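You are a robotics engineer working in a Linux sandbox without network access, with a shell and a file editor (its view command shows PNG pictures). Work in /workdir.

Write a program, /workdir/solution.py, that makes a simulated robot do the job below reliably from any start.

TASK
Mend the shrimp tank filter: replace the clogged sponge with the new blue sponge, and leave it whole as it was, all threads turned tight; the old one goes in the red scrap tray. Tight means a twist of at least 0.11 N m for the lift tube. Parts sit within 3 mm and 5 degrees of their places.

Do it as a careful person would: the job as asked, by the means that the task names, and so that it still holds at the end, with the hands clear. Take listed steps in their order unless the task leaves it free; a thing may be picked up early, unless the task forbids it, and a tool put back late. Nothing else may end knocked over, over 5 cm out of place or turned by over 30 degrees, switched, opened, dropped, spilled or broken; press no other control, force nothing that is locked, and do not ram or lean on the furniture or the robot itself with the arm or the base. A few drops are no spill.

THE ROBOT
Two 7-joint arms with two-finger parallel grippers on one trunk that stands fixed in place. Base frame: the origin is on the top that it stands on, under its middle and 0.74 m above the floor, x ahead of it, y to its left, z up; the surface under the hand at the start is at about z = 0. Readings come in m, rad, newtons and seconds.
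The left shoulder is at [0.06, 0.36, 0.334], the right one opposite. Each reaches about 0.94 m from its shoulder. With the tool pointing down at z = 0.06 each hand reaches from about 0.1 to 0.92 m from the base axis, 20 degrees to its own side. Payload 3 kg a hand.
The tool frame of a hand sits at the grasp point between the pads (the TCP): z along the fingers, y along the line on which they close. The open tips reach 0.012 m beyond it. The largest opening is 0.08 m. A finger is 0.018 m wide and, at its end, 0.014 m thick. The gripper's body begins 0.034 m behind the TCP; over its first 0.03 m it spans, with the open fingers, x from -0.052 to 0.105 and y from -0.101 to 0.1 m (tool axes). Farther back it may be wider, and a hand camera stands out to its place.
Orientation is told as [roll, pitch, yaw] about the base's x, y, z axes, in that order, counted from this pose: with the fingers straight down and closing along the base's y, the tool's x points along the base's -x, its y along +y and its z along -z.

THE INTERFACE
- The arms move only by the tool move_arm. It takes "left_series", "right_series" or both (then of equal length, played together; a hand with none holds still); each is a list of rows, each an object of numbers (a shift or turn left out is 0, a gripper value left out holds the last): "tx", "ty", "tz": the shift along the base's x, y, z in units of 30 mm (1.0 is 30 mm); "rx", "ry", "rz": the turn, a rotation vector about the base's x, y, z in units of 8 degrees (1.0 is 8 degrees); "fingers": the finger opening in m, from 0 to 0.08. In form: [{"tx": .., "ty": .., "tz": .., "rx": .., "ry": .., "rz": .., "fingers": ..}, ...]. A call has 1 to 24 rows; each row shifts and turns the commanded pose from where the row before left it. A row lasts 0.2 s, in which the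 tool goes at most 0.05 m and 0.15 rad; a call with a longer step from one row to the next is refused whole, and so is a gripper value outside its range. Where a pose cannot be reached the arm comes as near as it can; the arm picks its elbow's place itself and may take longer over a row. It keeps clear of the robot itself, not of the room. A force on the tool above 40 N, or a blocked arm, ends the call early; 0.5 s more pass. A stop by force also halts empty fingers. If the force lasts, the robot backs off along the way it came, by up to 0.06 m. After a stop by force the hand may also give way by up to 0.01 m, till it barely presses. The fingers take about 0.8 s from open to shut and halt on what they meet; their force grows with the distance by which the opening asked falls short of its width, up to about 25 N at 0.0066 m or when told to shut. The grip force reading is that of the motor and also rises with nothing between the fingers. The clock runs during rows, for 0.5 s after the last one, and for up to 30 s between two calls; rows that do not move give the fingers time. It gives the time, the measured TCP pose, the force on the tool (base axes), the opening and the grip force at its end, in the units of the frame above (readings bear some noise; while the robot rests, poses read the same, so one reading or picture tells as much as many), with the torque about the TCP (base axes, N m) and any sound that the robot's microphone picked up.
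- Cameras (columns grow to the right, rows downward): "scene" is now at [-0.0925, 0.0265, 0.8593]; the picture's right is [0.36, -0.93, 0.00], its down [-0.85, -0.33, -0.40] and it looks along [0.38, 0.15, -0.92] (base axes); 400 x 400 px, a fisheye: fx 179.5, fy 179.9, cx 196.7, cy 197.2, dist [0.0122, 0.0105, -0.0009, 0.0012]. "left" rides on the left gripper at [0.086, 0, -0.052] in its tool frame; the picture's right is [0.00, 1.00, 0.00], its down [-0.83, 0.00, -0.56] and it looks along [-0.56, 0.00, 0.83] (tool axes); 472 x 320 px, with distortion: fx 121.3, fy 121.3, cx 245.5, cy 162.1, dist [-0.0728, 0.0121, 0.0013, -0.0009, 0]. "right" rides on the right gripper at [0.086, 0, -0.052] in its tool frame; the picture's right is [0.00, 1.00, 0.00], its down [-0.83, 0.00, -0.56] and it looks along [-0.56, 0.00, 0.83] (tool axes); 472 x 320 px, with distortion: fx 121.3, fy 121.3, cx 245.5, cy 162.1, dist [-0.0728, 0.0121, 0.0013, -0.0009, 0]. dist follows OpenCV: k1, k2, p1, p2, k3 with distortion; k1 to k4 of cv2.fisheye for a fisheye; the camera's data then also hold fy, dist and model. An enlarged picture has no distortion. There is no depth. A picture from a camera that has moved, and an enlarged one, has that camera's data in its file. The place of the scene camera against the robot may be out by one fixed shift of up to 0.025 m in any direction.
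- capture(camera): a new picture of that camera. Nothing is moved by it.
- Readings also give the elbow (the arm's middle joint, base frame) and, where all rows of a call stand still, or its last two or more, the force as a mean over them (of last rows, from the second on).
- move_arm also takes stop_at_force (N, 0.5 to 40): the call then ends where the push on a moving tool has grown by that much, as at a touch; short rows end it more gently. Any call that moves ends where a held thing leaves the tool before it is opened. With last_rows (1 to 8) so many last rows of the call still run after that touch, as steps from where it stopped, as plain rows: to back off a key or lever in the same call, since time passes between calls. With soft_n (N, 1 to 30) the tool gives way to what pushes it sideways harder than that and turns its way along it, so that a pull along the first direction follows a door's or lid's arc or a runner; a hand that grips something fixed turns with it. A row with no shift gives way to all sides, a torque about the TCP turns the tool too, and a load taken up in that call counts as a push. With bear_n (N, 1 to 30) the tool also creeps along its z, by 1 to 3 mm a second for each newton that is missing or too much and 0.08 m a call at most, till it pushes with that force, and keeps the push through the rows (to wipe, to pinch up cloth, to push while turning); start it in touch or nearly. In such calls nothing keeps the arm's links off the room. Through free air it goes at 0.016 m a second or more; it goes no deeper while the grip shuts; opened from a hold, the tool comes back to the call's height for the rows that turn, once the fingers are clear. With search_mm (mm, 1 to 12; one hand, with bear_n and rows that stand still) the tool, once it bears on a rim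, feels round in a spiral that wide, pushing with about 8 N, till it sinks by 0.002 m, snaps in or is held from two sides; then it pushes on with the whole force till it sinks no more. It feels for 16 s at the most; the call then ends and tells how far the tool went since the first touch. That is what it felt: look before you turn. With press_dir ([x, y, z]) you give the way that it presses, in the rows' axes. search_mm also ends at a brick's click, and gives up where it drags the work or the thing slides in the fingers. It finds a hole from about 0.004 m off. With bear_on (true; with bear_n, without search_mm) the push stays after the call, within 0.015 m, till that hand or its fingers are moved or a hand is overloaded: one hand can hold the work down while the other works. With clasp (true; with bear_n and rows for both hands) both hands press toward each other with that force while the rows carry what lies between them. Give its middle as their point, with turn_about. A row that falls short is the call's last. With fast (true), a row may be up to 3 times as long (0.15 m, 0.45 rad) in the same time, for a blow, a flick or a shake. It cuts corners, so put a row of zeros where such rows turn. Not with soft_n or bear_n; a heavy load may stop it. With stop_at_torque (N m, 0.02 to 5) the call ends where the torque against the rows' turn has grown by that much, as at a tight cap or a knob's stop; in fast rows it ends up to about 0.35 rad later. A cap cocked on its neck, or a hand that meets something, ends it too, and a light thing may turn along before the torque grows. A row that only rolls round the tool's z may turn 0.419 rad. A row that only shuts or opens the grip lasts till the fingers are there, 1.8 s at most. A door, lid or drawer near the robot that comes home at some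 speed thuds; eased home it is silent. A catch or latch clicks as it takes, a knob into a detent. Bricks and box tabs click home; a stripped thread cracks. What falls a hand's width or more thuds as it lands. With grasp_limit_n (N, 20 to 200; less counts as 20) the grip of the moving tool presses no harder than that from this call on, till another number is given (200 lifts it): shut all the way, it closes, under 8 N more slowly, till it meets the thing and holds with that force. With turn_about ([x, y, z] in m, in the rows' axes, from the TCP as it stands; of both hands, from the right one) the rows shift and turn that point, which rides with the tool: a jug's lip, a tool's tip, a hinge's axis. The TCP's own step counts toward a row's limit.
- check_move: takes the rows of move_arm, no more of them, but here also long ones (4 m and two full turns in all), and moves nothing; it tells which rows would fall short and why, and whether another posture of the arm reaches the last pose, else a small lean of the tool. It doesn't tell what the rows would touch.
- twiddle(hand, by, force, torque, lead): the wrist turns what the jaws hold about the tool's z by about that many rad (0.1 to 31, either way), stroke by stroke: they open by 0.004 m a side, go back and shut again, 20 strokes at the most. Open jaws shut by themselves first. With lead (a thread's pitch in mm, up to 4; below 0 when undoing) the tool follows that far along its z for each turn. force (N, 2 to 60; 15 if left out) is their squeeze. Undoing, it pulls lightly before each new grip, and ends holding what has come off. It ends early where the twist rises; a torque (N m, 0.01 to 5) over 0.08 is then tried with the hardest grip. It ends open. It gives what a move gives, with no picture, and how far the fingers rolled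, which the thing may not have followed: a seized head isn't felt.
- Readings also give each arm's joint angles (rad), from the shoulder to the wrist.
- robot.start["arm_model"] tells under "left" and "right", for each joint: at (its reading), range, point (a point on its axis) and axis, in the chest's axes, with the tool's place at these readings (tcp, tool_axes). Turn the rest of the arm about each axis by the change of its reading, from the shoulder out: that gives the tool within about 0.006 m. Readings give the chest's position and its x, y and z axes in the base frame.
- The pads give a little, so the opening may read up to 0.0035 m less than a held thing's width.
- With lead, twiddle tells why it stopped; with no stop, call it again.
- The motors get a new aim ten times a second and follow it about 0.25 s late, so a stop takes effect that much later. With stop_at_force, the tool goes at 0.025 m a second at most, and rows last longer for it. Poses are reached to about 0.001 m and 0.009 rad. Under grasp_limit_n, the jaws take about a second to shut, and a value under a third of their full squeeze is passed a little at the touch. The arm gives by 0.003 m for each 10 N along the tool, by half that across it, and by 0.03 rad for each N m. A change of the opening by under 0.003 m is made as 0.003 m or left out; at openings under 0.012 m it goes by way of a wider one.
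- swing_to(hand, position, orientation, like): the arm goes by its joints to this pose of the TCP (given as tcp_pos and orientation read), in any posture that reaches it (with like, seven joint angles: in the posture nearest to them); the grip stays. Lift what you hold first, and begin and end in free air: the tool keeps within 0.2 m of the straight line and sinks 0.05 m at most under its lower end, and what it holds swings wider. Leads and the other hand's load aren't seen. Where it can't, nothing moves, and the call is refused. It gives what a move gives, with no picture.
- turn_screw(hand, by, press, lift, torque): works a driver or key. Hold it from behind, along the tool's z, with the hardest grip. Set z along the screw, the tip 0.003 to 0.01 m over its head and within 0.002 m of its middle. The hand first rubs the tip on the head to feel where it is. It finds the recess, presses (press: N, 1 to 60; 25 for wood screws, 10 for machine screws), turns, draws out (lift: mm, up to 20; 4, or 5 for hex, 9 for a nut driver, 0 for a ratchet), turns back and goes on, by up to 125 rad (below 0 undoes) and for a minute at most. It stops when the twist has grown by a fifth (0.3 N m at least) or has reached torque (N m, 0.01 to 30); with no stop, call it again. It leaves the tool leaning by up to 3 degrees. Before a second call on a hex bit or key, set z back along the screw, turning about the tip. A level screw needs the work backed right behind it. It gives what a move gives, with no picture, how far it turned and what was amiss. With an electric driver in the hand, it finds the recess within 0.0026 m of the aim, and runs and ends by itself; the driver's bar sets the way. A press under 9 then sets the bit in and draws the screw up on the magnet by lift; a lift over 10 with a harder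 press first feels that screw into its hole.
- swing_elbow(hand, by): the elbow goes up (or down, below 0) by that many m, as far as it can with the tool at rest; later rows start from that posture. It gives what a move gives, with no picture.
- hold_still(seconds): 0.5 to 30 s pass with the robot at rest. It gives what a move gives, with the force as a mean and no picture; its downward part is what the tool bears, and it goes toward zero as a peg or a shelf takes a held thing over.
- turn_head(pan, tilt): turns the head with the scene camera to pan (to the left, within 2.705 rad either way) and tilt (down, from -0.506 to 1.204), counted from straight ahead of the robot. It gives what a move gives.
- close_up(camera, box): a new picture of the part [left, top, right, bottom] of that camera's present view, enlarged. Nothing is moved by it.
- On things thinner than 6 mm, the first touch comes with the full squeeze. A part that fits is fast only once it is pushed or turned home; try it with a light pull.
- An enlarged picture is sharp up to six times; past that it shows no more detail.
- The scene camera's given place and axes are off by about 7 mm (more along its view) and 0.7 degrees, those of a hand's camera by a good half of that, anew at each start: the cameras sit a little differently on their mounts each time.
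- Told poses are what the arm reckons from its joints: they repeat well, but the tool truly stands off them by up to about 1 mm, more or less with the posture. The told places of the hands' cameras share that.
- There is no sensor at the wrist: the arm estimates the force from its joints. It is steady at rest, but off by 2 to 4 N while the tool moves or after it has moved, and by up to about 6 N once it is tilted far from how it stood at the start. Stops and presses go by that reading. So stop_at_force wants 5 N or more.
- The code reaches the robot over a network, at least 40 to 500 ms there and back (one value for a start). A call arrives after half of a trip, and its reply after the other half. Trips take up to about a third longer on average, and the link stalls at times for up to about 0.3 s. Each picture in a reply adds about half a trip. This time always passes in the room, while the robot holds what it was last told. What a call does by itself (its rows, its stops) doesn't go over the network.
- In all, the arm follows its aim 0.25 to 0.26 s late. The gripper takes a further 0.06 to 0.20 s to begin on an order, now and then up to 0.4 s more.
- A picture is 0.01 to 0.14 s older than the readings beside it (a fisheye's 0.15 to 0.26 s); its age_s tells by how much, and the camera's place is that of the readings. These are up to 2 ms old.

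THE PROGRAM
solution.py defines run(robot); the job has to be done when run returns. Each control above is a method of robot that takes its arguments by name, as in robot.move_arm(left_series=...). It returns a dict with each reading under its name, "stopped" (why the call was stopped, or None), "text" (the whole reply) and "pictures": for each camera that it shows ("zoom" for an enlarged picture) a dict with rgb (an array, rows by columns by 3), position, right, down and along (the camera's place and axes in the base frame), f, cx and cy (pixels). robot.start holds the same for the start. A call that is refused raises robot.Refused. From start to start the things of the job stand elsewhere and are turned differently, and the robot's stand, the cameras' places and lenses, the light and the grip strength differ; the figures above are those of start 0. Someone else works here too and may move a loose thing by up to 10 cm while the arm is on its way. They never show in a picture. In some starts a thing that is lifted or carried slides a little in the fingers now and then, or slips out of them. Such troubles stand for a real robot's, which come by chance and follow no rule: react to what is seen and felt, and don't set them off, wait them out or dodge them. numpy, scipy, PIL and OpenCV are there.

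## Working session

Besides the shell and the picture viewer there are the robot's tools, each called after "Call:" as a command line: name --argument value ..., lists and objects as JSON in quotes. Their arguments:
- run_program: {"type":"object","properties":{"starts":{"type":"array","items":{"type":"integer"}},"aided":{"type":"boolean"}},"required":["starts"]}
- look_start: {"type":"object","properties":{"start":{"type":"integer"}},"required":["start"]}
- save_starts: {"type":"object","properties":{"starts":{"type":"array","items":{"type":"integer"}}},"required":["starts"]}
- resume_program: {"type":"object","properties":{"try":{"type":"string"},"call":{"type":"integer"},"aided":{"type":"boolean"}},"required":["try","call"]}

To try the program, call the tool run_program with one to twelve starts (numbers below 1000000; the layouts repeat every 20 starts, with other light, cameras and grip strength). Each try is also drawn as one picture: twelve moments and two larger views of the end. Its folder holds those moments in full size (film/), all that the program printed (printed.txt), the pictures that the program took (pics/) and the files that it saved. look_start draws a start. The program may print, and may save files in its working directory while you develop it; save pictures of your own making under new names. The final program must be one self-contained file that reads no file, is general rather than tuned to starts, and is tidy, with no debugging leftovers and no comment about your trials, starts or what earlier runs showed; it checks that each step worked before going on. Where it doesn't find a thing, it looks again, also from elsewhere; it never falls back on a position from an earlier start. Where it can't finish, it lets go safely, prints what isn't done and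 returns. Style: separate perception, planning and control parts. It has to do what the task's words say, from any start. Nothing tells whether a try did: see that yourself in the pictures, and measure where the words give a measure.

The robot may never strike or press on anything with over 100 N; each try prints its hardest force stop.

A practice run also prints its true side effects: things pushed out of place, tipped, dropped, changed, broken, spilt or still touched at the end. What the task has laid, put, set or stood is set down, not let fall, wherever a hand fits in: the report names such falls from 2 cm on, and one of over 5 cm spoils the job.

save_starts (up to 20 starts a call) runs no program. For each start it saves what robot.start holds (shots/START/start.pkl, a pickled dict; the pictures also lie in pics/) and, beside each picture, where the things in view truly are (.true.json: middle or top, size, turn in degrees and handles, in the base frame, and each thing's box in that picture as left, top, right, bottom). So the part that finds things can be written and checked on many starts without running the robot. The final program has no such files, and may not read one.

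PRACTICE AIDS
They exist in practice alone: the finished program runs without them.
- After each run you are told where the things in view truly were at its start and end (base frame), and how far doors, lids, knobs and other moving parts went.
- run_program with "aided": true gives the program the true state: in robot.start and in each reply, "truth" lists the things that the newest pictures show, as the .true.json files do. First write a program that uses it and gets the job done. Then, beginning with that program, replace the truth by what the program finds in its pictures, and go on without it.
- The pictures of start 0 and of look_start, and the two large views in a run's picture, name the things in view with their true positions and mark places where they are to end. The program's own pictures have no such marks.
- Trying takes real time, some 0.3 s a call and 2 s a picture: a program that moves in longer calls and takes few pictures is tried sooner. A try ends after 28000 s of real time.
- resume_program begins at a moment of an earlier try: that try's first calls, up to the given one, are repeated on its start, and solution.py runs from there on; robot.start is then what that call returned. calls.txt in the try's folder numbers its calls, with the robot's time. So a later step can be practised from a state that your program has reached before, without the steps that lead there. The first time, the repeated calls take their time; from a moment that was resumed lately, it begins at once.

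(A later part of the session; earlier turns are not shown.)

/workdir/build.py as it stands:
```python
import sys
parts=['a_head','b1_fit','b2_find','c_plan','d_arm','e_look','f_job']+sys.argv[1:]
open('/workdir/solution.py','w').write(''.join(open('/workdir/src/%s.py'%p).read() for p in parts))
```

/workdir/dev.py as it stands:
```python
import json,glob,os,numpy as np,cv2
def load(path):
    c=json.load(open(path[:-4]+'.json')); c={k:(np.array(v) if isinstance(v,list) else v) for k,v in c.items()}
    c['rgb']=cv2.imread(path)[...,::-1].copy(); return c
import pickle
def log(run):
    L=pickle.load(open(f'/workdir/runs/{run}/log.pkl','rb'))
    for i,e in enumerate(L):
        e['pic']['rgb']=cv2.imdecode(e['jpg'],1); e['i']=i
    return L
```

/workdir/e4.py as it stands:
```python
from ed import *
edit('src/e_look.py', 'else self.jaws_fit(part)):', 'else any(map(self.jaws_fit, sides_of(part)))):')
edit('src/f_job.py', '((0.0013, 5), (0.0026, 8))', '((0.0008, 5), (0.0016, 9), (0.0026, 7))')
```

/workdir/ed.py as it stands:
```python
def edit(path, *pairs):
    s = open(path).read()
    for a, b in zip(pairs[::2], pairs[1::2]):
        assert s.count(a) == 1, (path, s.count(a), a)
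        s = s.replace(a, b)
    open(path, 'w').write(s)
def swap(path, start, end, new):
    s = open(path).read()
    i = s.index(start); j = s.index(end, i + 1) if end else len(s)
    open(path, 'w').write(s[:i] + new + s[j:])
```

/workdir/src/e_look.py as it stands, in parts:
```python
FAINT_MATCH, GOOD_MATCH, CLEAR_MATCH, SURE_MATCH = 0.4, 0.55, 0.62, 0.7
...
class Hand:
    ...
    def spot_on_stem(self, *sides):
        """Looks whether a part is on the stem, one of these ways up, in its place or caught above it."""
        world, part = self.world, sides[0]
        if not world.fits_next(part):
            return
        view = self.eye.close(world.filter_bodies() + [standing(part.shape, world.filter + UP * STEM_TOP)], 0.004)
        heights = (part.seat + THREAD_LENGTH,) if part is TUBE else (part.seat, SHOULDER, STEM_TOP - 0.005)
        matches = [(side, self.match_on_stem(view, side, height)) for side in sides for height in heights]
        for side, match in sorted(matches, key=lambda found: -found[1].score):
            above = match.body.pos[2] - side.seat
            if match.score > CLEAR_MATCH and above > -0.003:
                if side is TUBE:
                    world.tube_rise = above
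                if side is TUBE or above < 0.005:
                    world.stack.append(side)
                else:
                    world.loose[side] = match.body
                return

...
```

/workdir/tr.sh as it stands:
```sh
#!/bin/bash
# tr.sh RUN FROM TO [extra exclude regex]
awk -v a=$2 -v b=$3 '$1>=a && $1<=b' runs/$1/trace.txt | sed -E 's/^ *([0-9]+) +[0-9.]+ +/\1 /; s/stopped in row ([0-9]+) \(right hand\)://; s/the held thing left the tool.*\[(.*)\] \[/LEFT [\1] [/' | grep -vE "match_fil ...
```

```bash
cd /workdir && python3 - <<'E'
from ed import edit
edit('src/e_look.py','match.score > CLEAR_MATCH and above > -0.003:','match.score > CLEAR_MATCH and above > (-0.005 if side.soft else -0.003):')
E
python3 build.py z_dev x_drop x_move && python3 -c "import solution"
```

```text
(no output)
```

Call:
run_program --starts '[72,73,74,75,76,77,78,79]' --aided true

```text
start 72: the program ran to its end; ended at 754 s after 576 calls; force stops 0; side effects: none; picture: runs/037_start72/film.png
truly, at the start (base frame, m): sponge filter foot middle [0.339, 0.285, 0.068], turned -52.0 degrees; filter stone basket middle [0.339, 0.285, 0.032], turned -52.0 degrees; blue sponge middle [0.33, 0.056, 0.018], turned -66.0 degrees; white sponge middle [0.339, 0.285, 0.093], turned -52.0 degrees; filter top plate middle [0.339, 0.285, 0.114], turned -52.0 degrees; lift tube middle [0.339, 0.285, 0.157], turned -52.0 degrees; clogged sponge middle [0.339, 0.285, 0.062], turned -52.0 degrees; filter scrap top [0.556, 0.073, 0.004], turned -36.0 degrees; red scrap tray middle [0.556, 0.073, 0.015], turned -36.0 degrees; sponge filter leaflet middle [0.526, 0.391, 0.133], turned -46.0 degrees
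truly, at the end (base frame, m): sponge filter foot middle [0.342, 0.266, 0.068], turned -80.0 degrees; filter stone basket middle [0.343, 0.266, 0.032], turned -79.0 degrees; blue sponge middle [0.343, 0.267, 0.062], turned -120.0 degrees; white sponge middle [0.342, 0.266, 0.093], turned -71.0 degrees; filter top plate middle [0.342, 0.265, 0.114], turned -54.0 degrees; lift tube middle [0.342, 0.266, 0.157], turned -24.0 degrees; clogged sponge middle [0.544, 0.083, 0.022], turned -59.0 degrees; filter scrap top [0.556, 0.073, 0.004], turned -36.0 degrees; red scrap tray middle [0.556, 0.073, 0.015], turned -36.0 degrees; sponge filter leaflet middle [0.526, 0.391, 0.133], turned -46.0 degrees
undone [] | park@178:the white sponge has slipped from th | scrap@254:something has been moved | take@275:the blue sponge is not where it was | mount@387:the filter is not where it was

start 73: the program ran to its end; ended at 628 s after 572 calls; force stops 0; side effects: none; picture: runs/037_start73/film.png
truly, at the start (base frame, m): sponge filter foot middle [0.125, 0.144, 0.068], turned -25.0 degrees; filter stone basket middle [0.125, 0.144, 0.032], turned -25.0 degrees; blue sponge middle [0.179, -0.027, 0.018], turned -87.0 degrees; white sponge middle [0.125, 0.144, 0.093], turned -25.0 degrees; filter top plate middle [0.125, 0.144, 0.114], turned -25.0 degrees; lift tube middle [0.125, 0.144, 0.157], turned -25.0 degrees; clogged sponge middle [0.125, 0.144, 0.062], turned -25.0 degrees; filter scrap top [0.41, 0.026, 0.004], turned 141.0 degrees; sponge filter leaflet middle [0.404, 0.312, 0.133], turned -46.0 degrees; red scrap tray middle [0.41, 0.026, 0.015], turned 141.0 degrees; water test box middle [0.142, 0.721, 0.05], turned -50.0 degrees
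truly, at the end (base frame, m): sponge filter foot middle [0.122, 0.142, 0.068], turned -22.0 degrees; filter stone basket middle [0.122, 0.142, 0.032], turned -22.0 degrees; blue sponge middle [0.122, 0.142, 0.062], turned -103.0 degrees; white sponge middle [0.122, 0.142, 0.093], turned -12.0 degrees; filter top plate middle [0.122, 0.142, 0.114], turned -20.0 degrees; lift tube middle [0.122, 0.142, 0.157], turned 73.0 degrees; clogged sponge middle [0.393, 0.039, 0.022], turned -20.0 degrees; filter scrap top [0.41, 0.026, 0.004], turned 141.0 degrees; sponge filter leaflet middle [0.404, 0.312, 0.133], turned -46.0 degrees; red scrap tray middle [0.41, 0.026, 0.015], turned 141.0 degrees
undone [] | park@112:the lift tube has slipped from the h | take@126:the filter is not where it was | take@224:the clogged sponge has slipped from  | mount@291:the filter is not where it was | take@326:something has been moved

start 74: the program ran to its end; ended at 604 s after 514 calls; force stops 0; side effects: none; picture: runs/037_start74/film.png
truly, at the start (base frame, m): sponge filter foot middle [0.145, 0.167, 0.068], turned -63.0 degrees; filter stone basket middle [0.145, 0.167, 0.032], turned -63.0 degrees; blue sponge middle [0.398, 0.133, 0.018], turned -95.0 degrees; white sponge middle [0.145, 0.167, 0.093], turned -63.0 degrees; filter top plate middle [0.145, 0.167, 0.114], turned -63.0 degrees; lift tube middle [0.145, 0.167, 0.157], turned -63.0 degrees; clogged sponge middle [0.145, 0.167, 0.062], turned -63.0 degrees; filter scrap top [0.438, -0.059, 0.004], turned -48.0 degrees; sponge filter leaflet middle [0.434, 0.411, 0.133], turned -44.0 degrees; red scrap tray middle [0.438, -0.059, 0.015], turned -48.0 degrees
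truly, at the end (base frame, m): sponge filter foot middle [0.141, 0.162, 0.068], turned -66.0 degrees; filter stone basket middle [0.141, 0.163, 0.032], turned -58.0 degrees; blue sponge middle [0.141, 0.163, 0.062], turned -85.0 degrees; white sponge middle [0.141, 0.163, 0.093], turned -63.0 degrees; filter top plate middle [0.142, 0.163, 0.114], turned -171.0 degrees; lift tube middle [0.141, 0.162, 0.157], turned -135.0 degrees; clogged sponge middle [0.423, -0.043, 0.022], turned -81.0 degrees; filter scrap top [0.438, -0.059, 0.004], turned -48.0 degrees; red scrap tray middle [0.438, -0.059, 0.015], turned -48.0 degrees; sponge filter leaflet middle [0.434, 0.411, 0.133], turned -44.0 degrees
undone [] | park@139:the top plate has slipped from the h | mount@246:the filter is not where it was | take@281:the white sponge is not where it was | take@373:the lift tube is not where it was

start 75: the program ran to its end; ended at 864 s after 577 calls; force stops 0; side effects: none; picture: runs/037_start75/film.png
truly, at the start (base frame, m): sponge filter foot middle [0.371, 0.3, 0.068], turned -90.0 degrees; filter stone basket middle [0.371, 0.3, 0.032], turned -90.0 degrees; blue sponge middle [0.233, 0.159, 0.018], turned 28.0 degrees; white sponge middle [0.371, 0.3, 0.093], turned -90.0 degrees; filter top plate middle [0.371, 0.3, 0.114], turned -90.0 degrees; lift tube middle [0.371, 0.3, 0.157], turned -90.0 degrees; clogged sponge middle [0.371, 0.3, 0.062], turned -90.0 degrees; filter scrap top [0.516, 0.166, 0.004], turned -26.0 degrees; sponge filter leaflet middle [0.475, 0.505, 0.133], turned -46.0 degrees; red scrap tray middle [0.516, 0.166, 0.015], turned -26.0 degrees
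truly, at the end (base frame, m): sponge filter foot middle [0.368, 0.297, 0.068], turned -85.0 degrees; filter stone basket middle [0.367, 0.296, 0.032], turned -85.0 degrees; blue sponge middle [0.367, 0.297, 0.062], turned -88.0 degrees; white sponge middle [0.368, 0.297, 0.093], turned -58.0 degrees; filter top plate middle [0.368, 0.297, 0.114], turned -107.0 degrees; lift tube middle [0.368, 0.297, 0.157], turned -152.0 degrees; clogged sponge middle [0.497, 0.175, 0.022], turned -103.0 degrees; filter scrap top [0.516, 0.165, 0.004], turned -27.0 degrees; red scrap tray middle [0.516, 0.165, 0.015], turned -27.0 degrees
undone [] | take@127:the filter is not where it was | park@153:the top plate has slipped from the h | park@192:the white sponge has slipped from th | take@251:something has been moved | take@344:the top plate has moved | take@392:the lift tube has moved

start 76: the program ran to its end; ended at 974 s after 864 calls; force stops 0; side effects: none; picture: runs/037_start76/film.png
truly, at the start (base frame, m): sponge filter foot middle [0.196, 0.266, 0.068], turned -75.0 degrees; filter stone basket middle [0.196, 0.266, 0.032], turned -75.0 degrees; blue sponge middle [0.258, 0.12, 0.018], turned 140.0 degrees; filter top plate middle [0.196, 0.266, 0.114], turned -75.0 degrees; lift tube middle [0.196, 0.266, 0.157], turned -75.0 degrees; clogged sponge middle [0.196, 0.266, 0.062], turned -75.0 degrees; filter scrap top [0.435, 0.015, 0.004], turned -28.0 degrees; sponge filter leaflet middle [0.371, 0.442, 0.133], turned -50.0 degrees; red scrap tray middle [0.435, 0.015, 0.015], turned -28.0 degrees
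truly, at the end (base frame, m): sponge filter foot middle [0.198, 0.262, 0.068], turned -74.0 degrees; filter stone basket middle [0.198, 0.262, 0.032], turned -74.0 degrees; blue sponge middle [0.256, 0.114, 0.018], turned 144.0 degrees; white sponge middle [0.374, 0.135, 0.013], turned -60.0 degrees; lift tube middle [0.23, -0.03, 0.035], turned -160.0 degrees; clogged sponge middle [0.248, 0.123, 0.063], turned -127.0 degrees; filter scrap top [0.435, 0.015, 0.004], turned -28.0 degrees; sponge filter leaflet middle [0.371, 0.442, 0.133], turned -50.0 degrees; red scrap tray middle [0.435, 0.015, 0.015], turned -28.0 degrees
undone ['the clogged sponge is not in the scrap tray', 'the blue sponge is not in its place', 'the white sponge is not in its place', 'the top plate is not in its place', 'the lift tube is not in its place', 'the lift tube is not tightened over the new sponge'] | take@278:the filter is not where it was | scrap@389:the clogged sponge has slipped from | take@449:the clogged sponge has slipped from  | take@508:the clogged sponge has slipped from  | take@566:the clogged sponge has slipped from  | take@625:the clogged sponge has slipped from  | take@684:the clogged sponge has slipped from  | take@743:the clogged sponge has slipped from  | take@802:the clogged sponge has slipped from  | take@861:the clogged sponge has slipped from

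start 77: the program ran to its end; ended at 944 s after 865 calls; force stops 0; side effects: none; picture: runs/037_start77/film.png
truly, at the start (base frame, m): sponge filter foot middle [0.272, 0.189, 0.068], turned 13.0 degrees; filter stone basket middle [0.272, 0.189, 0.032], turned 13.0 degrees; blue sponge middle [0.327, -0.006, 0.018], turned 128.0 degrees; white sponge middle [0.272, 0.189, 0.093], turned 13.0 degrees; filter top plate middle [0.272, 0.189, 0.114], turned 13.0 degrees; lift tube middle [0.272, 0.189, 0.157], turned 13.0 degrees; clogged sponge middle [0.272, 0.189, 0.062], turned 13.0 degrees; filter scrap top [0.541, 0.192, 0.004], turned 40.0 degrees; sponge filter leaflet middle [0.393, 0.463, 0.133], turned -44.0 degrees; red scrap tray middle [0.541, 0.192, 0.015], turned 40.0 degrees
truly, at the end (base frame, m): sponge filter foot middle [0.272, 0.188, 0.068], turned 13.0 degrees; filter stone basket middle [0.272, 0.188, 0.032], turned 13.0 degrees; blue sponge middle [0.328, 0.274, 0.028], turned 149.0 degrees; white sponge middle [0.216, 0.046, 0.013], turned 17.0 degrees; filter top plate middle [0.401, -0.104, 0.008], turned -19.0 degrees; lift tube middle [0.466, 0.045, 0.035], turned -144.0 degrees; clogged sponge middle [0.535, 0.195, 0.022], turned 35.0 degrees; filter scrap top [0.527, 0.202, 0.004], turned 43.0 degrees
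undone ['the blue sponge is not in its place', 'the white sponge is not in its place', 'the top plate is not in its place', 'the lift tube is not in its place', 'the lift tube is not tightened over the new sponge'] | take@188:the jaws do not stop at the opening  | take@227:the jaws do not stop at the opening  | take@264:the jaws do not stop at the opening  | take@400:something has been moved | mount@435:the blue sponge has slipped from th | search@483:not everything is to be seen | search@530:not everything is to be seen | search@577:not everything is to be seen | search@623:not everything is to be seen | search@671:not everything is to be seen

start 78: the program ran to its end; ended at 661 s after 542 calls; force stops 0; side effects: none; picture: runs/037_start78/film.png
truly, at the start (base frame, m): sponge filter foot middle [0.228, 0.222, 0.068], turned -20.0 degrees; filter stone basket middle [0.228, 0.222, 0.032], turned -20.0 degrees; blue sponge middle [0.419, 0.076, 0.018], turned 13.0 degrees; white sponge middle [0.228, 0.222, 0.093], turned -20.0 degrees; filter top plate middle [0.228, 0.222, 0.114], turned -20.0 degrees; lift tube middle [0.228, 0.222, 0.157], turned -20.0 degrees; clogged sponge middle [0.228, 0.222, 0.062], turned -20.0 degrees; filter scrap top [0.452, -0.106, 0.004], turned -30.0 degrees; sponge filter leaflet middle [0.476, 0.36, 0.133], turned -41.0 degrees; red scrap tray middle [0.452, -0.106, 0.015], turned -30.0 degrees
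truly, at the end (base frame, m): sponge filter foot middle [0.229, 0.22, 0.068], turned -23.0 degrees; filter stone basket middle [0.23, 0.22, 0.032], turned -23.0 degrees; blue sponge middle [0.229, 0.22, 0.062], turned -32.0 degrees; white sponge middle [0.23, 0.219, 0.093], turned -99.0 degrees; filter top plate middle [0.23, 0.22, 0.114], turned -24.0 degrees; lift tube middle [0.229, 0.22, 0.157], turned 131.0 degrees; clogged sponge middle [0.444, -0.115, 0.022], turned -86.0 degrees; filter scrap top [0.452, -0.106, 0.004], turned -30.0 degrees; sponge filter leaflet middle [0.476, 0.36, 0.133], turned -41.0 degrees; red scrap tray middle [0.452, -0.106, 0.015], turned -30.0 degrees
undone [] | park@117:the lift tube has slipped from the h | take@188:the filter is not where it was | take@236:the blue sponge is not where it was | mount@347:the filter is not where it was

start 79: the program ran to its end; ended at 763 s after 576 calls; force stops 0; side effects: none; picture: runs/037_start79/film.png
truly, at the start (base frame, m): sponge filter foot middle [0.199, 0.239, 0.068], turned -56.0 degrees; filter stone basket middle [0.199, 0.239, 0.032], turned -56.0 degrees; blue sponge middle [0.273, 0.007, 0.018], turned 40.0 degrees; white sponge middle [0.199, 0.239, 0.093], turned -56.0 degrees; filter top plate middle [0.199, 0.239, 0.114], turned -56.0 degrees; lift tube middle [0.199, 0.239, 0.157], turned -56.0 degrees; clogged sponge middle [0.199, 0.239, 0.062], turned -56.0 degrees; filter scrap top [0.467, 0.011, 0.004], turned 38.0 degrees; sponge filter leaflet middle [0.36, 0.368, 0.133], turned -46.0 degrees; red scrap tray middle [0.467, 0.011, 0.015], turned 38.0 degrees
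truly, at the end (base frame, m): sponge filter foot middle [0.196, 0.234, 0.068], turned -61.0 degrees; filter stone basket middle [0.196, 0.234, 0.032], turned -61.0 degrees; blue sponge middle [0.197, 0.234, 0.062], turned -21.0 degrees; white sponge middle [0.197, 0.234, 0.093], turned -23.0 degrees; filter top plate middle [0.197, 0.233, 0.114], turned -16.0 degrees; lift tube middle [0.196, 0.234, 0.157], turned -29.0 degrees; clogged sponge middle [0.467, 0.012, 0.022], turned -82.0 degrees; filter scrap top [0.467, 0.011, 0.004], turned 38.0 degrees; sponge filter leaflet middle [0.36, 0.368, 0.133], turned -46.0 degrees; red scrap tray middle [0.467, 0.011, 0.015], turned 38.0 degrees
undone [] | scrap@246:the clogged sponge met something on | take@265:something has been moved | take@320:the white sponge has moved | mount@383:the top plate has slipped from the  | take@396:the top plate is not where it was
```

```bash
cd /workdir; ./tr.sh 037_start76 280 512 "twist|screw_on|measure_tube" | tail -48
```

```text
340 check_hold white sponge d[ -0.8   0.  -12.5] tilt 45.0 op 0.0464 f1.5 err [ 1.   0.3 -0.3] tilt 0/5
342 check_hold white sponge d[ -1.    0.  -12.9] tilt 45.0 op 0.0464 f1.9 err [ 1.1  0.4 -0.8] tilt 0/5
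342 == park white sponge
345 approach rel 100 tilt 45 at [376.8 134.2  30.9]
347 check_hold white sponge d[ -0.9   0.  -12.7] tilt 45.0 op 0.0464 f1.5 err [ 0.5  0.4 -1. ] tilt 0/6
354 match_part white sponge score 0.95 err [ 1.  -0.5 -0. ] tilt 0/0
354 == take clogged sponge 
356 approach rel 70 tilt 45 at [202.  259.7  65. ]
359 check_filter ferr [ 1.3 -0.7] y-74
369 check_hold clogged sponge d[ 0.6  0.  -4.5] tilt 44.7 op 0.0506 f1.7 err [ 0.9 -0.3 -1.4] tilt 0/2
371 STOP move_arm {}  LEFT [0.2021, 0.2595, 0.1544] [-0.2, -0.4, -0.4]
372 check_hold clogged sponge d[  5.1   0.  -10.2] tilt 44.7 op 0.0462 f0.3 err [-1.6  0.8  3.2] tilt 0/5
374 check_hold clogged sponge d[  4.    0.  -12.7] tilt 44.7 op 0.0473 f3.2 err [ 0.1  0.6 -0.3] tilt 0/5
376 check_hold clogged sponge d[  3.9   0.  -12.5] tilt 44.7 op 0.0473 f2.1 err [-0.8  0.1  0.1] tilt 0/5
378 check_hold clogged sponge d[  3.6   0.  -13.2] tilt 44.7 op 0.0473 f2.9 err [ 0.7 -0.   0.2] tilt 0/5
378 == scrap clogged sponge
388 == DROP clogged sponge tilted at [241.5 126.7  90. ] r 0.141 [[0.249, 0.122, 0.064] y-125 t90]
389 !! Setback('the clogged sponge has slipped from the hand')
389 == back_off 
391 == search 
396 match_part clogged sponge score 0.42 err [ 206.3 -603.1  -32.7] tilt 31/90
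397 match_part clogged sponge score 0.31 err [ 29.7 -29.9 -32.8] tilt 59/90
402 match_part clogged sponge score 0.41 err [ 62.1 -60.5 -31.1] tilt 39/90
403 match_part clogged sponge score 0.39 err [ 150.  -590.1  -40.4] tilt 18/90
410 match_part clogged sponge score 0.50 err [ 17.6 -20.6 -27.3] tilt 62/90
415 match_part clogged sponge score 0.49 err [-21.4 -37.9 -34. ] tilt 87/90
421 match_part clogged sponge score 0.57 err [-13.2  -7.8 -36.1] tilt 94/90
427 match_part clogged sponge score 0.56 err [-13.2  -3.5 -35.7] tilt 91/90
436 match_part clogged sponge score 0.54 err [-15.1  31.8 -40.9] tilt 20/90
437 == take clogged sponge 
439 approach rel 70 tilt 45 at [201.8 259.7  65. ]
442 check_filter ferr [ 1.2 -0.8] y-74
449 !! Setback('the clogged sponge has slipped from the hand')
449 == back_off 
452 == search 
461 match_part clogged sponge score 0.42 err [ 62.4 -61.1 -31.6] tilt 39/90
462 match_part clogged sponge score 0.41 err [ 150.3 -590.3  -42. ] tilt 21/90
469 match_part clogged sponge score 0.35 err [ 14.7 -26.8 -29.6] tilt 61/90
474 match_part clogged sponge score 0.48 err [-21.4 -37.9 -33.7] tilt 87/90
480 match_part clogged sponge score 0.48 err [-14.2  -5.8 -36. ] tilt 91/90
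485 match_part clogged sponge score 0.51 err [ -8.   7. -34.] tilt 91/90
495 match_part clogged sponge score 0.44 err [-15.1  30.6 -39.9] tilt 21/90
496 == take clogged sponge 
498 approach rel 70 tilt 45 at [201.8 259.6  65. ]
501 check_filter ferr [ 1.2 -1. ] y-74
508 !! Setback('the clogged sponge has slipped from the hand')
508 == back_off 
511 == search 
```

View /workdir/runs/037_start76/film.png

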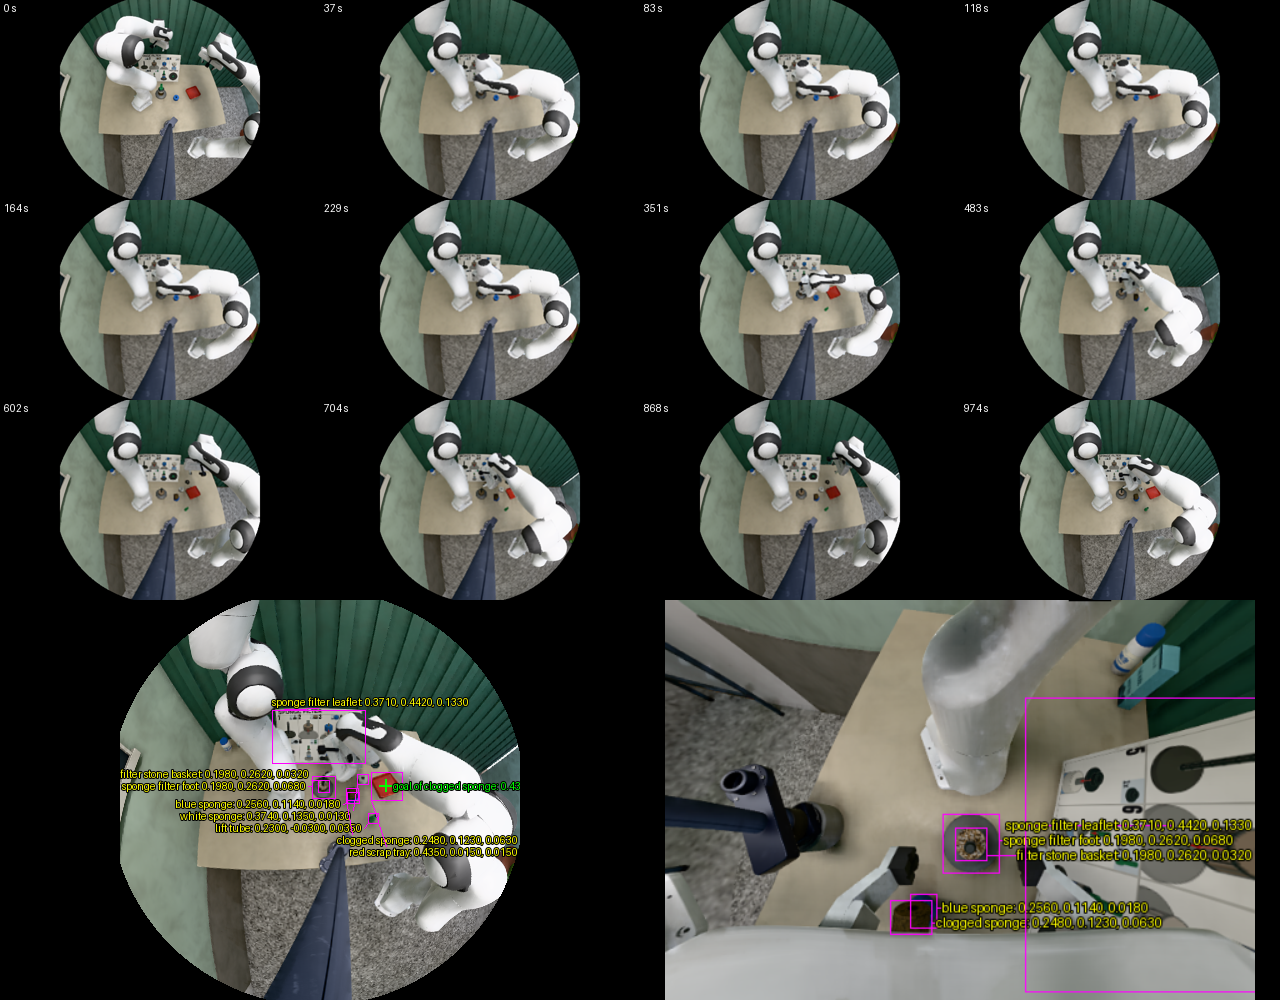

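```bash
cd /workdir && awk '$1>=391 && $1<=497' runs/037_start76/trace.txt | grep "match_on_stem" | grep -v " z 0.1" | cut -c1-120; ./tr.sh 037_start76 44 280 "check_filter" | head -70
```

```text
 398  431.0   match_on_stem clogged sponge score 0.00 z 0.0400 err [-50.7 136.3  -5. ] tilt 0/90
 404  436.0   match_on_stem clogged sponge score 0.41 z 0.0384 err [-49.2 139.1  -6.6] tilt 0/90
 411  445.8   match_on_stem clogged sponge score 0.42 z 0.0416 err [-49.  139.6  -3.4] tilt 0/90
 416  451.0   match_on_stem clogged sponge score 0.43 z 0.0446 err [-49.3 138.6  -0.4] tilt 0/90
 422  460.3   match_on_stem clogged sponge score 0.36 z 0.0414 err [-50.6 137.9  -3.6] tilt 0/90
 428  466.4   match_on_stem clogged sponge score 0.30 z 0.0422 err [-49.7 140.4  -2.8] tilt 0/90
 432  470.3   match_on_stem clogged sponge score 0.29 z 0.0429 err [-51.  137.3  -2.1] tilt 0/90
 437  474.8   match_on_stem clogged sponge score 0.63 z 0.0429 err [-49.7 140.1  -2.1] tilt 0/90
 457  500.0   match_on_stem clogged sponge score 0.62 z 0.0373 err [-48.2 140.1  -7.7] tilt 0/90
 463  503.7   match_on_stem clogged sponge score 0.36 z 0.0389 err [-48.7 139.9  -6.1] tilt 0/90
 470  513.5   match_on_stem clogged sponge score 0.40 z 0.0413 err [-49.4 139.3  -3.7] tilt 0/90
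 475  518.7   match_on_stem clogged sponge score 0.43 z 0.0458 err [-48.9 138.5   0.8] tilt 0/90
 481  528.1   match_on_stem clogged sponge score 0.35 z 0.0432 err [-48.3 136.9  -1.8] tilt 0/90
 486  533.3   match_on_stem clogged sponge score 0.27 z 0.0432 err [-49.7 139.5  -1.8] tilt 0/90
 490  537.2   match_on_stem clogged sponge score 0.28 z 0.0414 err [-50.8 138.8  -3.6] tilt 0/90
 496  542.6   match_on_stem clogged sponge score 0.80 z 0.0432 err [-49.8 139.2  -1.8] tilt 0/90
44 measure_tube rise 0.0005 [[0.196, 0.266, 0.157] y-75 t0]
49 twist False slid 0.1 head 357 z 0.1701 F -0.6 T -0.08
53 measure_tube rise 0.0008 [[0.196, 0.266, 0.157] y-15 t0]
58 twist False slid 0.2 head 357 z 0.1713 F 1.6 T -0.19
62 measure_tube rise 0.0013 [[0.195, 0.266, 0.158] y45 t0]
71 twist False slid 0.2 head 357 z 0.1720 F 0.0 T -0.09
75 measure_tube rise 0.0018 [[0.195, 0.266, 0.158] y105 t0]
80 twist False slid 0.1 head 357 z 0.1721 F -0.4 T -0.17
84 measure_tube rise 0.0022 [[0.195, 0.265, 0.159] y166 t0]
92 twist False slid 0.4 head 357 z 0.1717 F -0.1 T -0.12
96 measure_tube rise 0.0027 [[0.195, 0.265, 0.159] y-134 t0]
101 twist False slid 0.3 head 357 z 0.1731 F 0.7 T -0.19
105 measure_tube rise 0.0032 [[0.195, 0.265, 0.16] y-74 t0]
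111 twist False slid 0.1 head 357 z 0.1739 F 1.4 T -0.1
115 measure_tube rise 0.0037 [[0.196, 0.265, 0.16] y-14 t0]
122 twist False slid 0.1 head 357 z 0.1742 F 0.5 T -0.08
126 measure_tube rise 0.0045 [[0.196, 0.264, 0.161] y46 t0]
133 twist False slid 0.0 head 357 z 0.1750 F -0.1 T -0.15
138 measure_tube rise 0.0047 [[0.196, 0.264, 0.161] y106 t0]
145 twist False slid 0.1 head 357 z 0.1752 F -0.4 T -0.08
152 measure_tube rise 0.0052 [[0.196, 0.264, 0.162] y166 t0]
157 twist False slid 0.1 head 357 z 0.1760 F -1.8 T -0.11
161 measure_tube rise 0.0058 [[0.196, 0.264, 0.162] y-134 t0]
166 twist False slid 0.2 head 357 z 0.1756 F 1.0 T -0.08
170 measure_tube rise 0.0062 [[0.196, 0.264, 0.163] y-75 t0]
175 twist False slid 0.2 head 357 z 0.1765 F -0.5 T -0.13
179 measure_tube rise 0.0066 [[0.196, 0.264, 0.163] y-14 t0]
187 twist False slid 0.3 head 357 z 0.1771 F -0.2 T -0.14
192 measure_tube rise 0.0074 [[0.196, 0.264, 0.164] y46 t0]
199 twist False slid 0.1 head 357 z 0.1778 F -2.3 T -0.09
203 measure_tube rise 0.0079 [[0.198, 0.263, 0.164] y106 t0]
209 twist False slid 0.1 head 357 z 0.1784 F -0.5 T -0.08
213 measure_tube rise 0.0083 [[0.198, 0.263, 0.165] y166 t0]
218 twist False slid 0.2 head 357 z 0.1792 F 0.5 T -0.15
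222 measure_tube rise 0.0087 [[0.198, 0.263, 0.165] y-134 t0]
228 twist False slid 0.0 head 357 z 0.1795 F -2.1 T -0.07
232 measure_tube rise 0.0094 [[0.198, 0.262, 0.166] y-75 t0]
238 twist False slid 0.2 head 357 z 0.1790 F 0.7 T -0.15
242 measure_tube rise 0.0093 [[0.198, 0.262, 0.166] y-15 t0]
251 twist False slid 0.3 head 357 z 0.1796 F 1.6 T -0.01
257 check_hold lift tube d[-0.4  0.  -0. ] tilt -0.0 op 0.0210 f24.0 err [0.8 0.2 0.6] tilt 0/1
257 tube_comes_off True
257 == park lift tube
263 approach rel 90 tilt 0 at [229.6 -29.8  48. ]
265 check_hold lift tube d[-1.1  0.  -0.4] tilt -0.0 op 0.0210 f24.0 err [0.5 0.2 0.1] tilt 0/0
268 STOP move_arm {'stop_at_force': 6}  the force on the tool changed by as muc [0.2291, -0.0294, 0.0485] [0.1, -0.6, -0.2]
272 match_part lift tube score 0.90 err [-0.2 -0.9 -0. ] tilt 0/0
272 == MOVED filter [28.3 18.6  0. ]
272 == take top plate 
275 approach rel 110 tilt 0 at [227.6 280.6 124.5]
278 !! Setback('the filter is not where it was')
278 == back_off 
```

```bash
cd /workdir && awk '$1>=160 && $1<=190' runs/037_start77/trace.txt | sed -E 's/^ *([0-9]+) +[0-9.]+ +/\1 /' | cut -c1-130; ./tr.sh 037_start77 264 485 
```

```text
161 JAW [{'fingers': 0.0506}] 0.0492 17.6 stopped
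162 JAW None 0.0492 17.6 
164 STOP move_arm {} stopped in row 1 (right hand): the held thing left the tool; the comma [0.2748, 0.1858, 0.0977] [3.0, -0.9, 5
165 JAW None 0.049 16.7 
167 STOP move_arm {} stopped in row 1 (right hand): the held thing left the tool; the comma [0.2749, 0.1857, 0.0979] [2.9, -0.9, 5
168 JAW None 0.0488 16.6 
175 STOP move_arm {} stopped in row 1 (right hand): the held thing left the tool; the comma [0.275, 0.1855, 0.0979] [3.4, -1.2, 5.
176 JAW None 0.0488 16.4 
181 STOP move_arm {} stopped in row 1 (right hand): the held thing left the tool; the comma [0.2749, 0.1855, 0.098] [3.1, -1.0, 5.
182 JAW None 0.05 19.2 
186 STOP move_arm {} stopped in row 1 (right hand): the held thing left the tool; the comma [0.275, 0.1855, 0.098] [3.3, -0.6, 5.3
187 JAW None 0.05 18.3 
188 !! Setback('the jaws do not stop at the opening asked')
188 PRINT Setback: the jaws do not stop at the opening asked.
188 == back_off 
264 !! Setback('the jaws do not stop at the opening asked')
264 == back_off 
267 == take white sponge 
269 approach rel 70 tilt 45 at [274.  186.4  98. ]
272 check_filter ferr [-0.1 -0.8] y12
280 STOP move_arm {}  LEFT [0.2734, 0.1861, 0.1433] [1.5, 0.2, 2.2]
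281 check_hold white sponge d[-0.1  0.  -3.8] tilt 44.7 op 0.0508 f0.0 err [-0.7 -0.1  0.5] tilt 0/1
283 check_hold white sponge d[ 0.1  0.  -3.2] tilt 44.7 op 0.0508 f0.4 err [-0.6  0.5  0.5] tilt 0/1
284 STOP move_arm {}  LEFT [0.2738, 0.1865, 0.1497] [0.2, 0.0, 1.8]
287 check_hold white sponge d[  0.2   0.  -10.5] tilt 44.7 op 0.0462 f1.2 err [-0.9  0.1  1.3] tilt 0/1
289 check_hold white sponge d[ -0.2   0.  -11.3] tilt 44.7 op 0.0462 f1.3 err [-0.7 -1.1 -0.2] tilt 0/2
291 check_hold white sponge d[ -0.3   0.  -11.4] tilt 44.7 op 0.0462 f1.1 err [-0.6 -1.  -0.1] tilt 0/1
291 == park white sponge
295 approach rel 50 tilt 45 at [216.3  42.7  29.5]
297 check_hold white sponge d[ -0.3   0.  -11.3] tilt 44.7 op 0.0462 f1.6 err [-0.3 -0.9 -0.6] tilt 0/1
304 match_part white sponge score 0.94 err [-0.1 -0.4 -0. ] tilt 0/0
304 == take clogged sponge 
308 approach rel 70 tilt 45 at [274.2 186.2  65. ]
311 check_filter ferr [-0.  -0.6] y12
319 check_hold clogged sponge d[ -0.1   0.  -12. ] tilt 45.2 op 0.0496 f3.3 err [-0.3  0.   2.2] tilt 0/1
321 check_hold clogged sponge d[ -0.2   0.  -14.7] tilt 45.2 op 0.0490 f2.4 err [-0.2 -0.8 -0.7] tilt 0/1
322 STOP move_arm {}  LEFT [0.2737, 0.1866, 0.1641] [3.9, -0.3, 3.4]
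325 check_hold clogged sponge d[ -1.5   0.  -21.9] tilt 45.2 op 0.0468 f2.3 err [-0.6 -0.1  1.2] tilt 0/3
327 check_hold clogged sponge d[ -1.6   0.  -22.9] tilt 45.2 op 0.0468 f2.3 err [ 0.4 -0.3  0. ] tilt 0/3
329 check_hold clogged sponge d[ -1.8   0.  -22.6] tilt 45.2 op 0.0468 f2.2 err [ 0.4 -0.2  0.1] tilt 0/3
329 == MOVED tray [ 79.5 -32.    0. ]
329 == scrap clogged sponge
333 approach rel 90 tilt 45 at [618.8 158.8  47.6]
335 check_hold clogged sponge d[ -2.    0.  -23.7] tilt 45.2 op 0.0468 f2.5 err [-0.3 -0.2 -1.8] tilt 0/3
343 match_part clogged sponge score 0.81 err [ 0.1  0.2 -0.7] tilt 43/44
343 == take clogged sponge 
343 approach None
343 == drag_clear
345 approach rel 91 tilt 15 at [613.1 166.2  46. ]
348 match_part clogged sponge score 0.74 err [ 0.3 -0.1 -0.1] tilt 43/44
352 match_part clogged sponge score 0.76 err [ 0.3 -0.2  1. ] tilt 40/44
357 approach rel 90 tilt 15 at [614.9  74.8  45.4]
358 STOP move_arm {'stop_at_force': 6}  the force on the tool changed by as muc [0.6146, 0.0743, 0.0463] [1.8, -3.5, 2.7]
361 == search 
366 match_part clogged sponge score 0.93 err [ 0.2  0.5 -0. ] tilt 0/0
366 == take clogged sponge 
368 approach rel 90 tilt 0 at [598.2  93.5  21. ]
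371 match_part clogged sponge score 0.88 err [-0.1  0.7 -0. ] tilt 0/0
377 match_part clogged sponge score 0.60 err [-0.1  0.7 -0. ] tilt 0/0
378 STOP move_arm {}  LEFT [0.5976, 0.0936, 0.0214] [-0.9, -0.6, 3.1]
381 check_hold clogged sponge d[12.1  0.   5.9] tilt -0.2 op 0.0444 f3.5 err [-1.6  0.5 -0.3] tilt 0/0
383 check_hold clogged sponge d[12.1  0.   5.9] tilt -0.2 op 0.0444 f3.1 err [-0.7  0.6 -0.3] tilt 0/1
383 == scrap clogged sponge
386 approach rel 110 tilt 0 at [533.9 194.7  25.4]
388 check_hold clogged sponge d[11.   0.   5.1] tilt -0.2 op 0.0444 f3.5 err [ 0.4 -0.4  0.8] tilt 0/1
395 match_part clogged sponge score 0.85 err [-0.8 -0.2 -0. ] tilt 0/0
395 == MOVED part [-59.7 -45.7   0. ]
395 == take blue sponge 
397 approach rel 70 tilt 45 at [264.  -54.6  21. ]
400 match_part blue sponge score 0.73 err [-0.6  2.6  2. ] tilt 11/0
400 !! Setback('something has been moved')
400 == back_off 
403 == search 
408 match_part blue sponge score 0.94 err [-0.3  0.1 -0. ] tilt 0/0
408 == take blue sponge 
410 approach rel 70 tilt 45 at [328.3  -8.4  21. ]
413 match_part blue sponge score 0.95 err [-0.3  0.1 -0. ] tilt 0/0
417 match_part blue sponge score 0.94 err [-0.4 -0.1  0. ] tilt 0/0
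420 check_hold blue sponge d[-0.5  0.  -0.9] tilt 44.8 op 0.0462 f1.5 err [-0.1 -0.2 -0.6] tilt 0/1
421 STOP move_arm {}  LEFT [0.3281, -0.0079, 0.0413] [1.3, -0.7, 1.1]
422 check_hold blue sponge d[-1.   0.  -1.1] tilt 44.8 op 0.0462 f1.1 err [ 0.1 -0.3 -0.8] tilt 0/0
424 check_hold blue sponge d[-0.8  0.  -1. ] tilt 44.8 op 0.0462 f1.4 err [-0.  -0.3 -0.9] tilt 0/0
424 == MOVED filter [58.4 54.2  0. ]
424 == mount blue sponge
434 == DROP blue sponge stem at [311.1 241.1 175.5] r 0.019 [[0.328, 0.274, 0.028] y149 t90]
435 !! Setback('the blue sponge has slipped from the hand')
435 == back_off 
438 == search 
473 match_part blue sponge score 0.50 err [12.7 27.5 -0.7] tilt 87/90
482 match_part blue sponge score 0.32 err [17.  28.2 -0.6] tilt 87/90
483 !! Setback('not everything is to be seen')
483 == back_off 
485 == search 
```

```bash
cd /workdir && python3 - <<'E'
from dev import *
L=log('037_start72'); last=None
for e in L:
    t=e['truth'].get('sponge filter foot')
    if t and (last is None or abs(t['yaw']-last[1])>1.5 or np.linalg.norm(np.subtract(t['centre'],last[0]))>0.0025): last=(t['centre'],t['yaw']); print(e['n'],e['tag'],last)
E
./tr.sh 037_start72 440 576 "check_hold" | tail -42; grep -h -E '^ *[0-9]+ +[0-9.]+ calibrate' runs/037*/trace.txt runs/032*/trace.txt runs/027*/trace.txt| sed 's/.*range//' | tr '\n' ' '
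```

```text
5 survey ([0.339, 0.285, 0.068], -52.0)
204 take/draw_off/check_hold ([0.339, 0.283, 0.068], -57.0)
360 mount/lead_down ([0.338, 0.281, 0.069], -61.0)
525 mount/tighten/measure_tube/check_filter/match_filter ([0.34, 0.277, 0.068], -63.0)
551 mount/tighten/measure_tube/check_filter/match_filter ([0.342, 0.266, 0.068], -80.0)
494 twist False slid 0.0 head 166 z 0.1705 F 1.7 T 0.05
494 screw_on False
496 check_filter ferr [0.2 0.1] y-61
496 measure_tube rise 0.0014 [[0.34, 0.28, 0.158] y-174 t0]
499 check_filter ferr [0.4 0.4] y-61
499 measure_tube rise 0.0009 [[0.34, 0.28, 0.158] y-174 t0]
503 twist False slid -0.0 head 366 z 0.1710 F 0.3 T -0.11
506 twist False slid 0.2 head 326 z 0.1705 F -0.1 T -0.05
509 twist False slid 0.4 head 286 z 0.1698 F -1.7 T -0.14
512 twist False slid 0.1 head 246 z 0.1694 F 1.1 T -0.03
515 twist False slid 0.8 head 206 z 0.1683 F 1.2 T -0.1
517 STOP move_arm {'stop_at_torque': 0.25}  the torque grew by the amount asked; th [0.3377, 0.2782, 0.1671] [0.5, -0.6, 1.6]
517 twist True slid 1.2 head 200 z 0.1671 F 1.6 T 0.0
520 twist False slid 0.7 head 180 z 0.1662 F 0.4 T 0.11
523 twist False slid 0.6 head 166 z 0.1655 F 0.1 T 0.01
523 screw_on False
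525 check_filter ferr [-0.1  0.4] y-63
525 measure_tube rise -0.0013 [[0.34, 0.277, 0.157] y-7 t0]
529 check_filter ferr [-0.2  0.9] y-63
529 measure_tube rise 0.0000 [[0.34, 0.277, 0.157] y-7 t0]
534 STOP move_arm {'stop_at_torque': 0.25}  the torque grew by the amount asked; th [0.3382, 0.2771, 0.1675] [-1.7, 0.7, 1.2]
534 twist True slid 2.1 head 384 z 0.1675 F 1.2 T -0.1
537 twist False slid 0.7 head 364 z 0.1666 F 0.5 T 0.14
540 twist False slid 2.4 head 324 z 0.1639 F -0.4 T -0.01
543 twist False slid 0.7 head 304 z 0.1630 F 0.4 T -0.05
546 twist False slid 2.1 head 264 z 0.1606 F 2.2 T -0.04
549 twist False slid 2.5 head 244 z 0.1579 F 1.7 T 0.05
549 screw_on True
551 check_filter ferr [0.9 1.2] y-80
551 measure_tube rise -0.0009 [[0.342, 0.266, 0.157] y-23 t0]
555 check_filter ferr [0.3 0.3] y-80
555 measure_tube rise -0.0001 [[0.342, 0.266, 0.157] y-23 t0]
560 check_filter ferr [0.6 0.6] y-80
560 measure_tube rise -0.0004 [[0.342, 0.266, 0.157] y-23 t0]
563 STOP move_arm {'stop_at_torque': 0.25}  the torque grew by the amount asked; th [0.3411, 0.2655, 0.1683] [-2.8, -0.5, 1.5]
563 twist True slid 2.0 head 390 z 0.1683 F 1.5 T 0.08
566 twist False slid 1.6 head 370 z 0.1665 F 0.2 T 0.11
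566 screw_on True
568 check_filter ferr [0.6 0.4] y-80
568 measure_tube rise 0.0001 [[0.342, 0.266, 0.157] y-24 t0]
570 == inspect 
576 check_filter ferr [0.2 0.9] y-80
 [ 99.6 339.6]  [100.4 340.4]  [ 99.5 339.5]  [100. 340.]  [220.2 280.2]  [100.3 340.3]  [100.4 340.4]  [ 99.1 339.1]  [ 99.8 339.8]  [ 99.9 339.9]  [100. 340.]  [ 99.8 339.8]  [100.3 340.3]  [ 99.5 339.5]  [100.1 340.1]  [ 99.5 339.5]  [ 99.8 339.8]  [100.5 340.5]  [100.5 340.5]  [100.5 340.5]  [ 99.3 339.3]  [100.5 340.5]  [100.1 340.1]  [100.2 340.2] 
```

```bash
cd /workdir && awk '$1>=17 && $1<=40' runs/037_start76/trace.txt | cut -c1-150 | head; sed -n 17,36p runs/037_start76/calls.txt | cut -c1-200; awk '$1>=145 && $1<=165' runs/037_start77/trace.txt | sed -E 's/^ *([0-9]+) +[0-9.]+ +/\1 /' | cut -c1-130; sed -n 156,190p runs/037_start77/calls.txt | cut -c1-120
```

```text
  17   19.7 survey ferr [-1.9  0.6] y-75 tray [-2.7 -0.3] far 3
  17   19.7 == calibrate 
  35   31.6 calibrate [2.5 3.1 2.2] [0.35, -0.13, -0.21] ferr [ 0.7 -0.2] y-75 range [220.2 280.2]
  35   31.6 == unscrew 
  39   37.4    match_filter score 0.88
  39   37.4   check_filter ferr [ 0.8 -0. ] y-75
  39   37.4   match_on_stem lift tube score 0.89 z 0.1218 err [ 0.7  0.1 -0.2] tilt 0/0
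  39   37.4  measure_tube rise -0.0002 [[0.196, 0.266, 0.157] y-75 t0]
17 19.7 s swing_to
18 19.9 s check_move
19 20.1 s check_move
20 20.3 s check_move
21 20.5 s check_move
22 20.7 s check_move
23 20.9 s check_move
24 21.1 s check_move
25 25.8 s move_arm
26 26.0 s capture
27 26.3 s close_up
28 26.6 s check_move
29 28.7 s move_arm
30 28.9 s capture
31 29.2 s close_up
32 29.5 s check_move
33 31.6 s move_arm
34 31.8 s capture
35 32.1 s close_up
36 35.2 s check_move
147 STOP move_arm {'stop_at_force': 6} stopped in row 8 (right hand): the force on the tool changed by as muc [0.4009, -0.1047, 0.
151 match_part top plate score 0.92 err [-0.3 -0.5  0. ] tilt 0/0
151 == take white sponge 
153 approach rel 70 tilt 45 at [273.6 186.6  98. ]
156 match_filter score 0.91
156 check_filter ferr [-0.2 -0.5] y13
161 JAW [{'fingers': 0.0506}] 0.0492 17.6 stopped
162 JAW None 0.0492 17.6 
164 STOP move_arm {} stopped in row 1 (right hand): the held thing left the tool; the comma [0.2748, 0.1858, 0.0977] [3.0, -0.9, 5
165 JAW None 0.049 16.7 
156 191.4 s close_up
157 192.4 s move_arm
158 193.3 s move_arm
159 196.6 s move_arm
160 197.5 s move_arm
161 198.8 s move_arm
162 200.3 s hold_still
163 201.5 s move_arm
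164 202.9 s move_arm
165 204.3 s hold_still
166 205.4 s move_arm
167 206.7 s move_arm
168 208.1 s hold_still
169 209.0 s move_arm
170 210.2 s move_arm
171 211.3 s move_arm
172 212.6 s move_arm
173 213.6 s move_arm
174 214.7 s move_arm
175 216.0 s move_arm
176 217.4 s hold_still
177 218.3 s move_arm
178 219.6 s move_arm
179 220.7 s move_arm
180 221.7 s move_arm
181 222.9 s move_arm
182 224.4 s hold_still
183 225.5 s move_arm
184 226.6 s move_arm
185 227.7 s move_arm
186 229.0 s move_arm
187 230.5 s hold_still
188 231.6 s move_arm
189 232.8 s move_arm
190 232.9 s check_move
```

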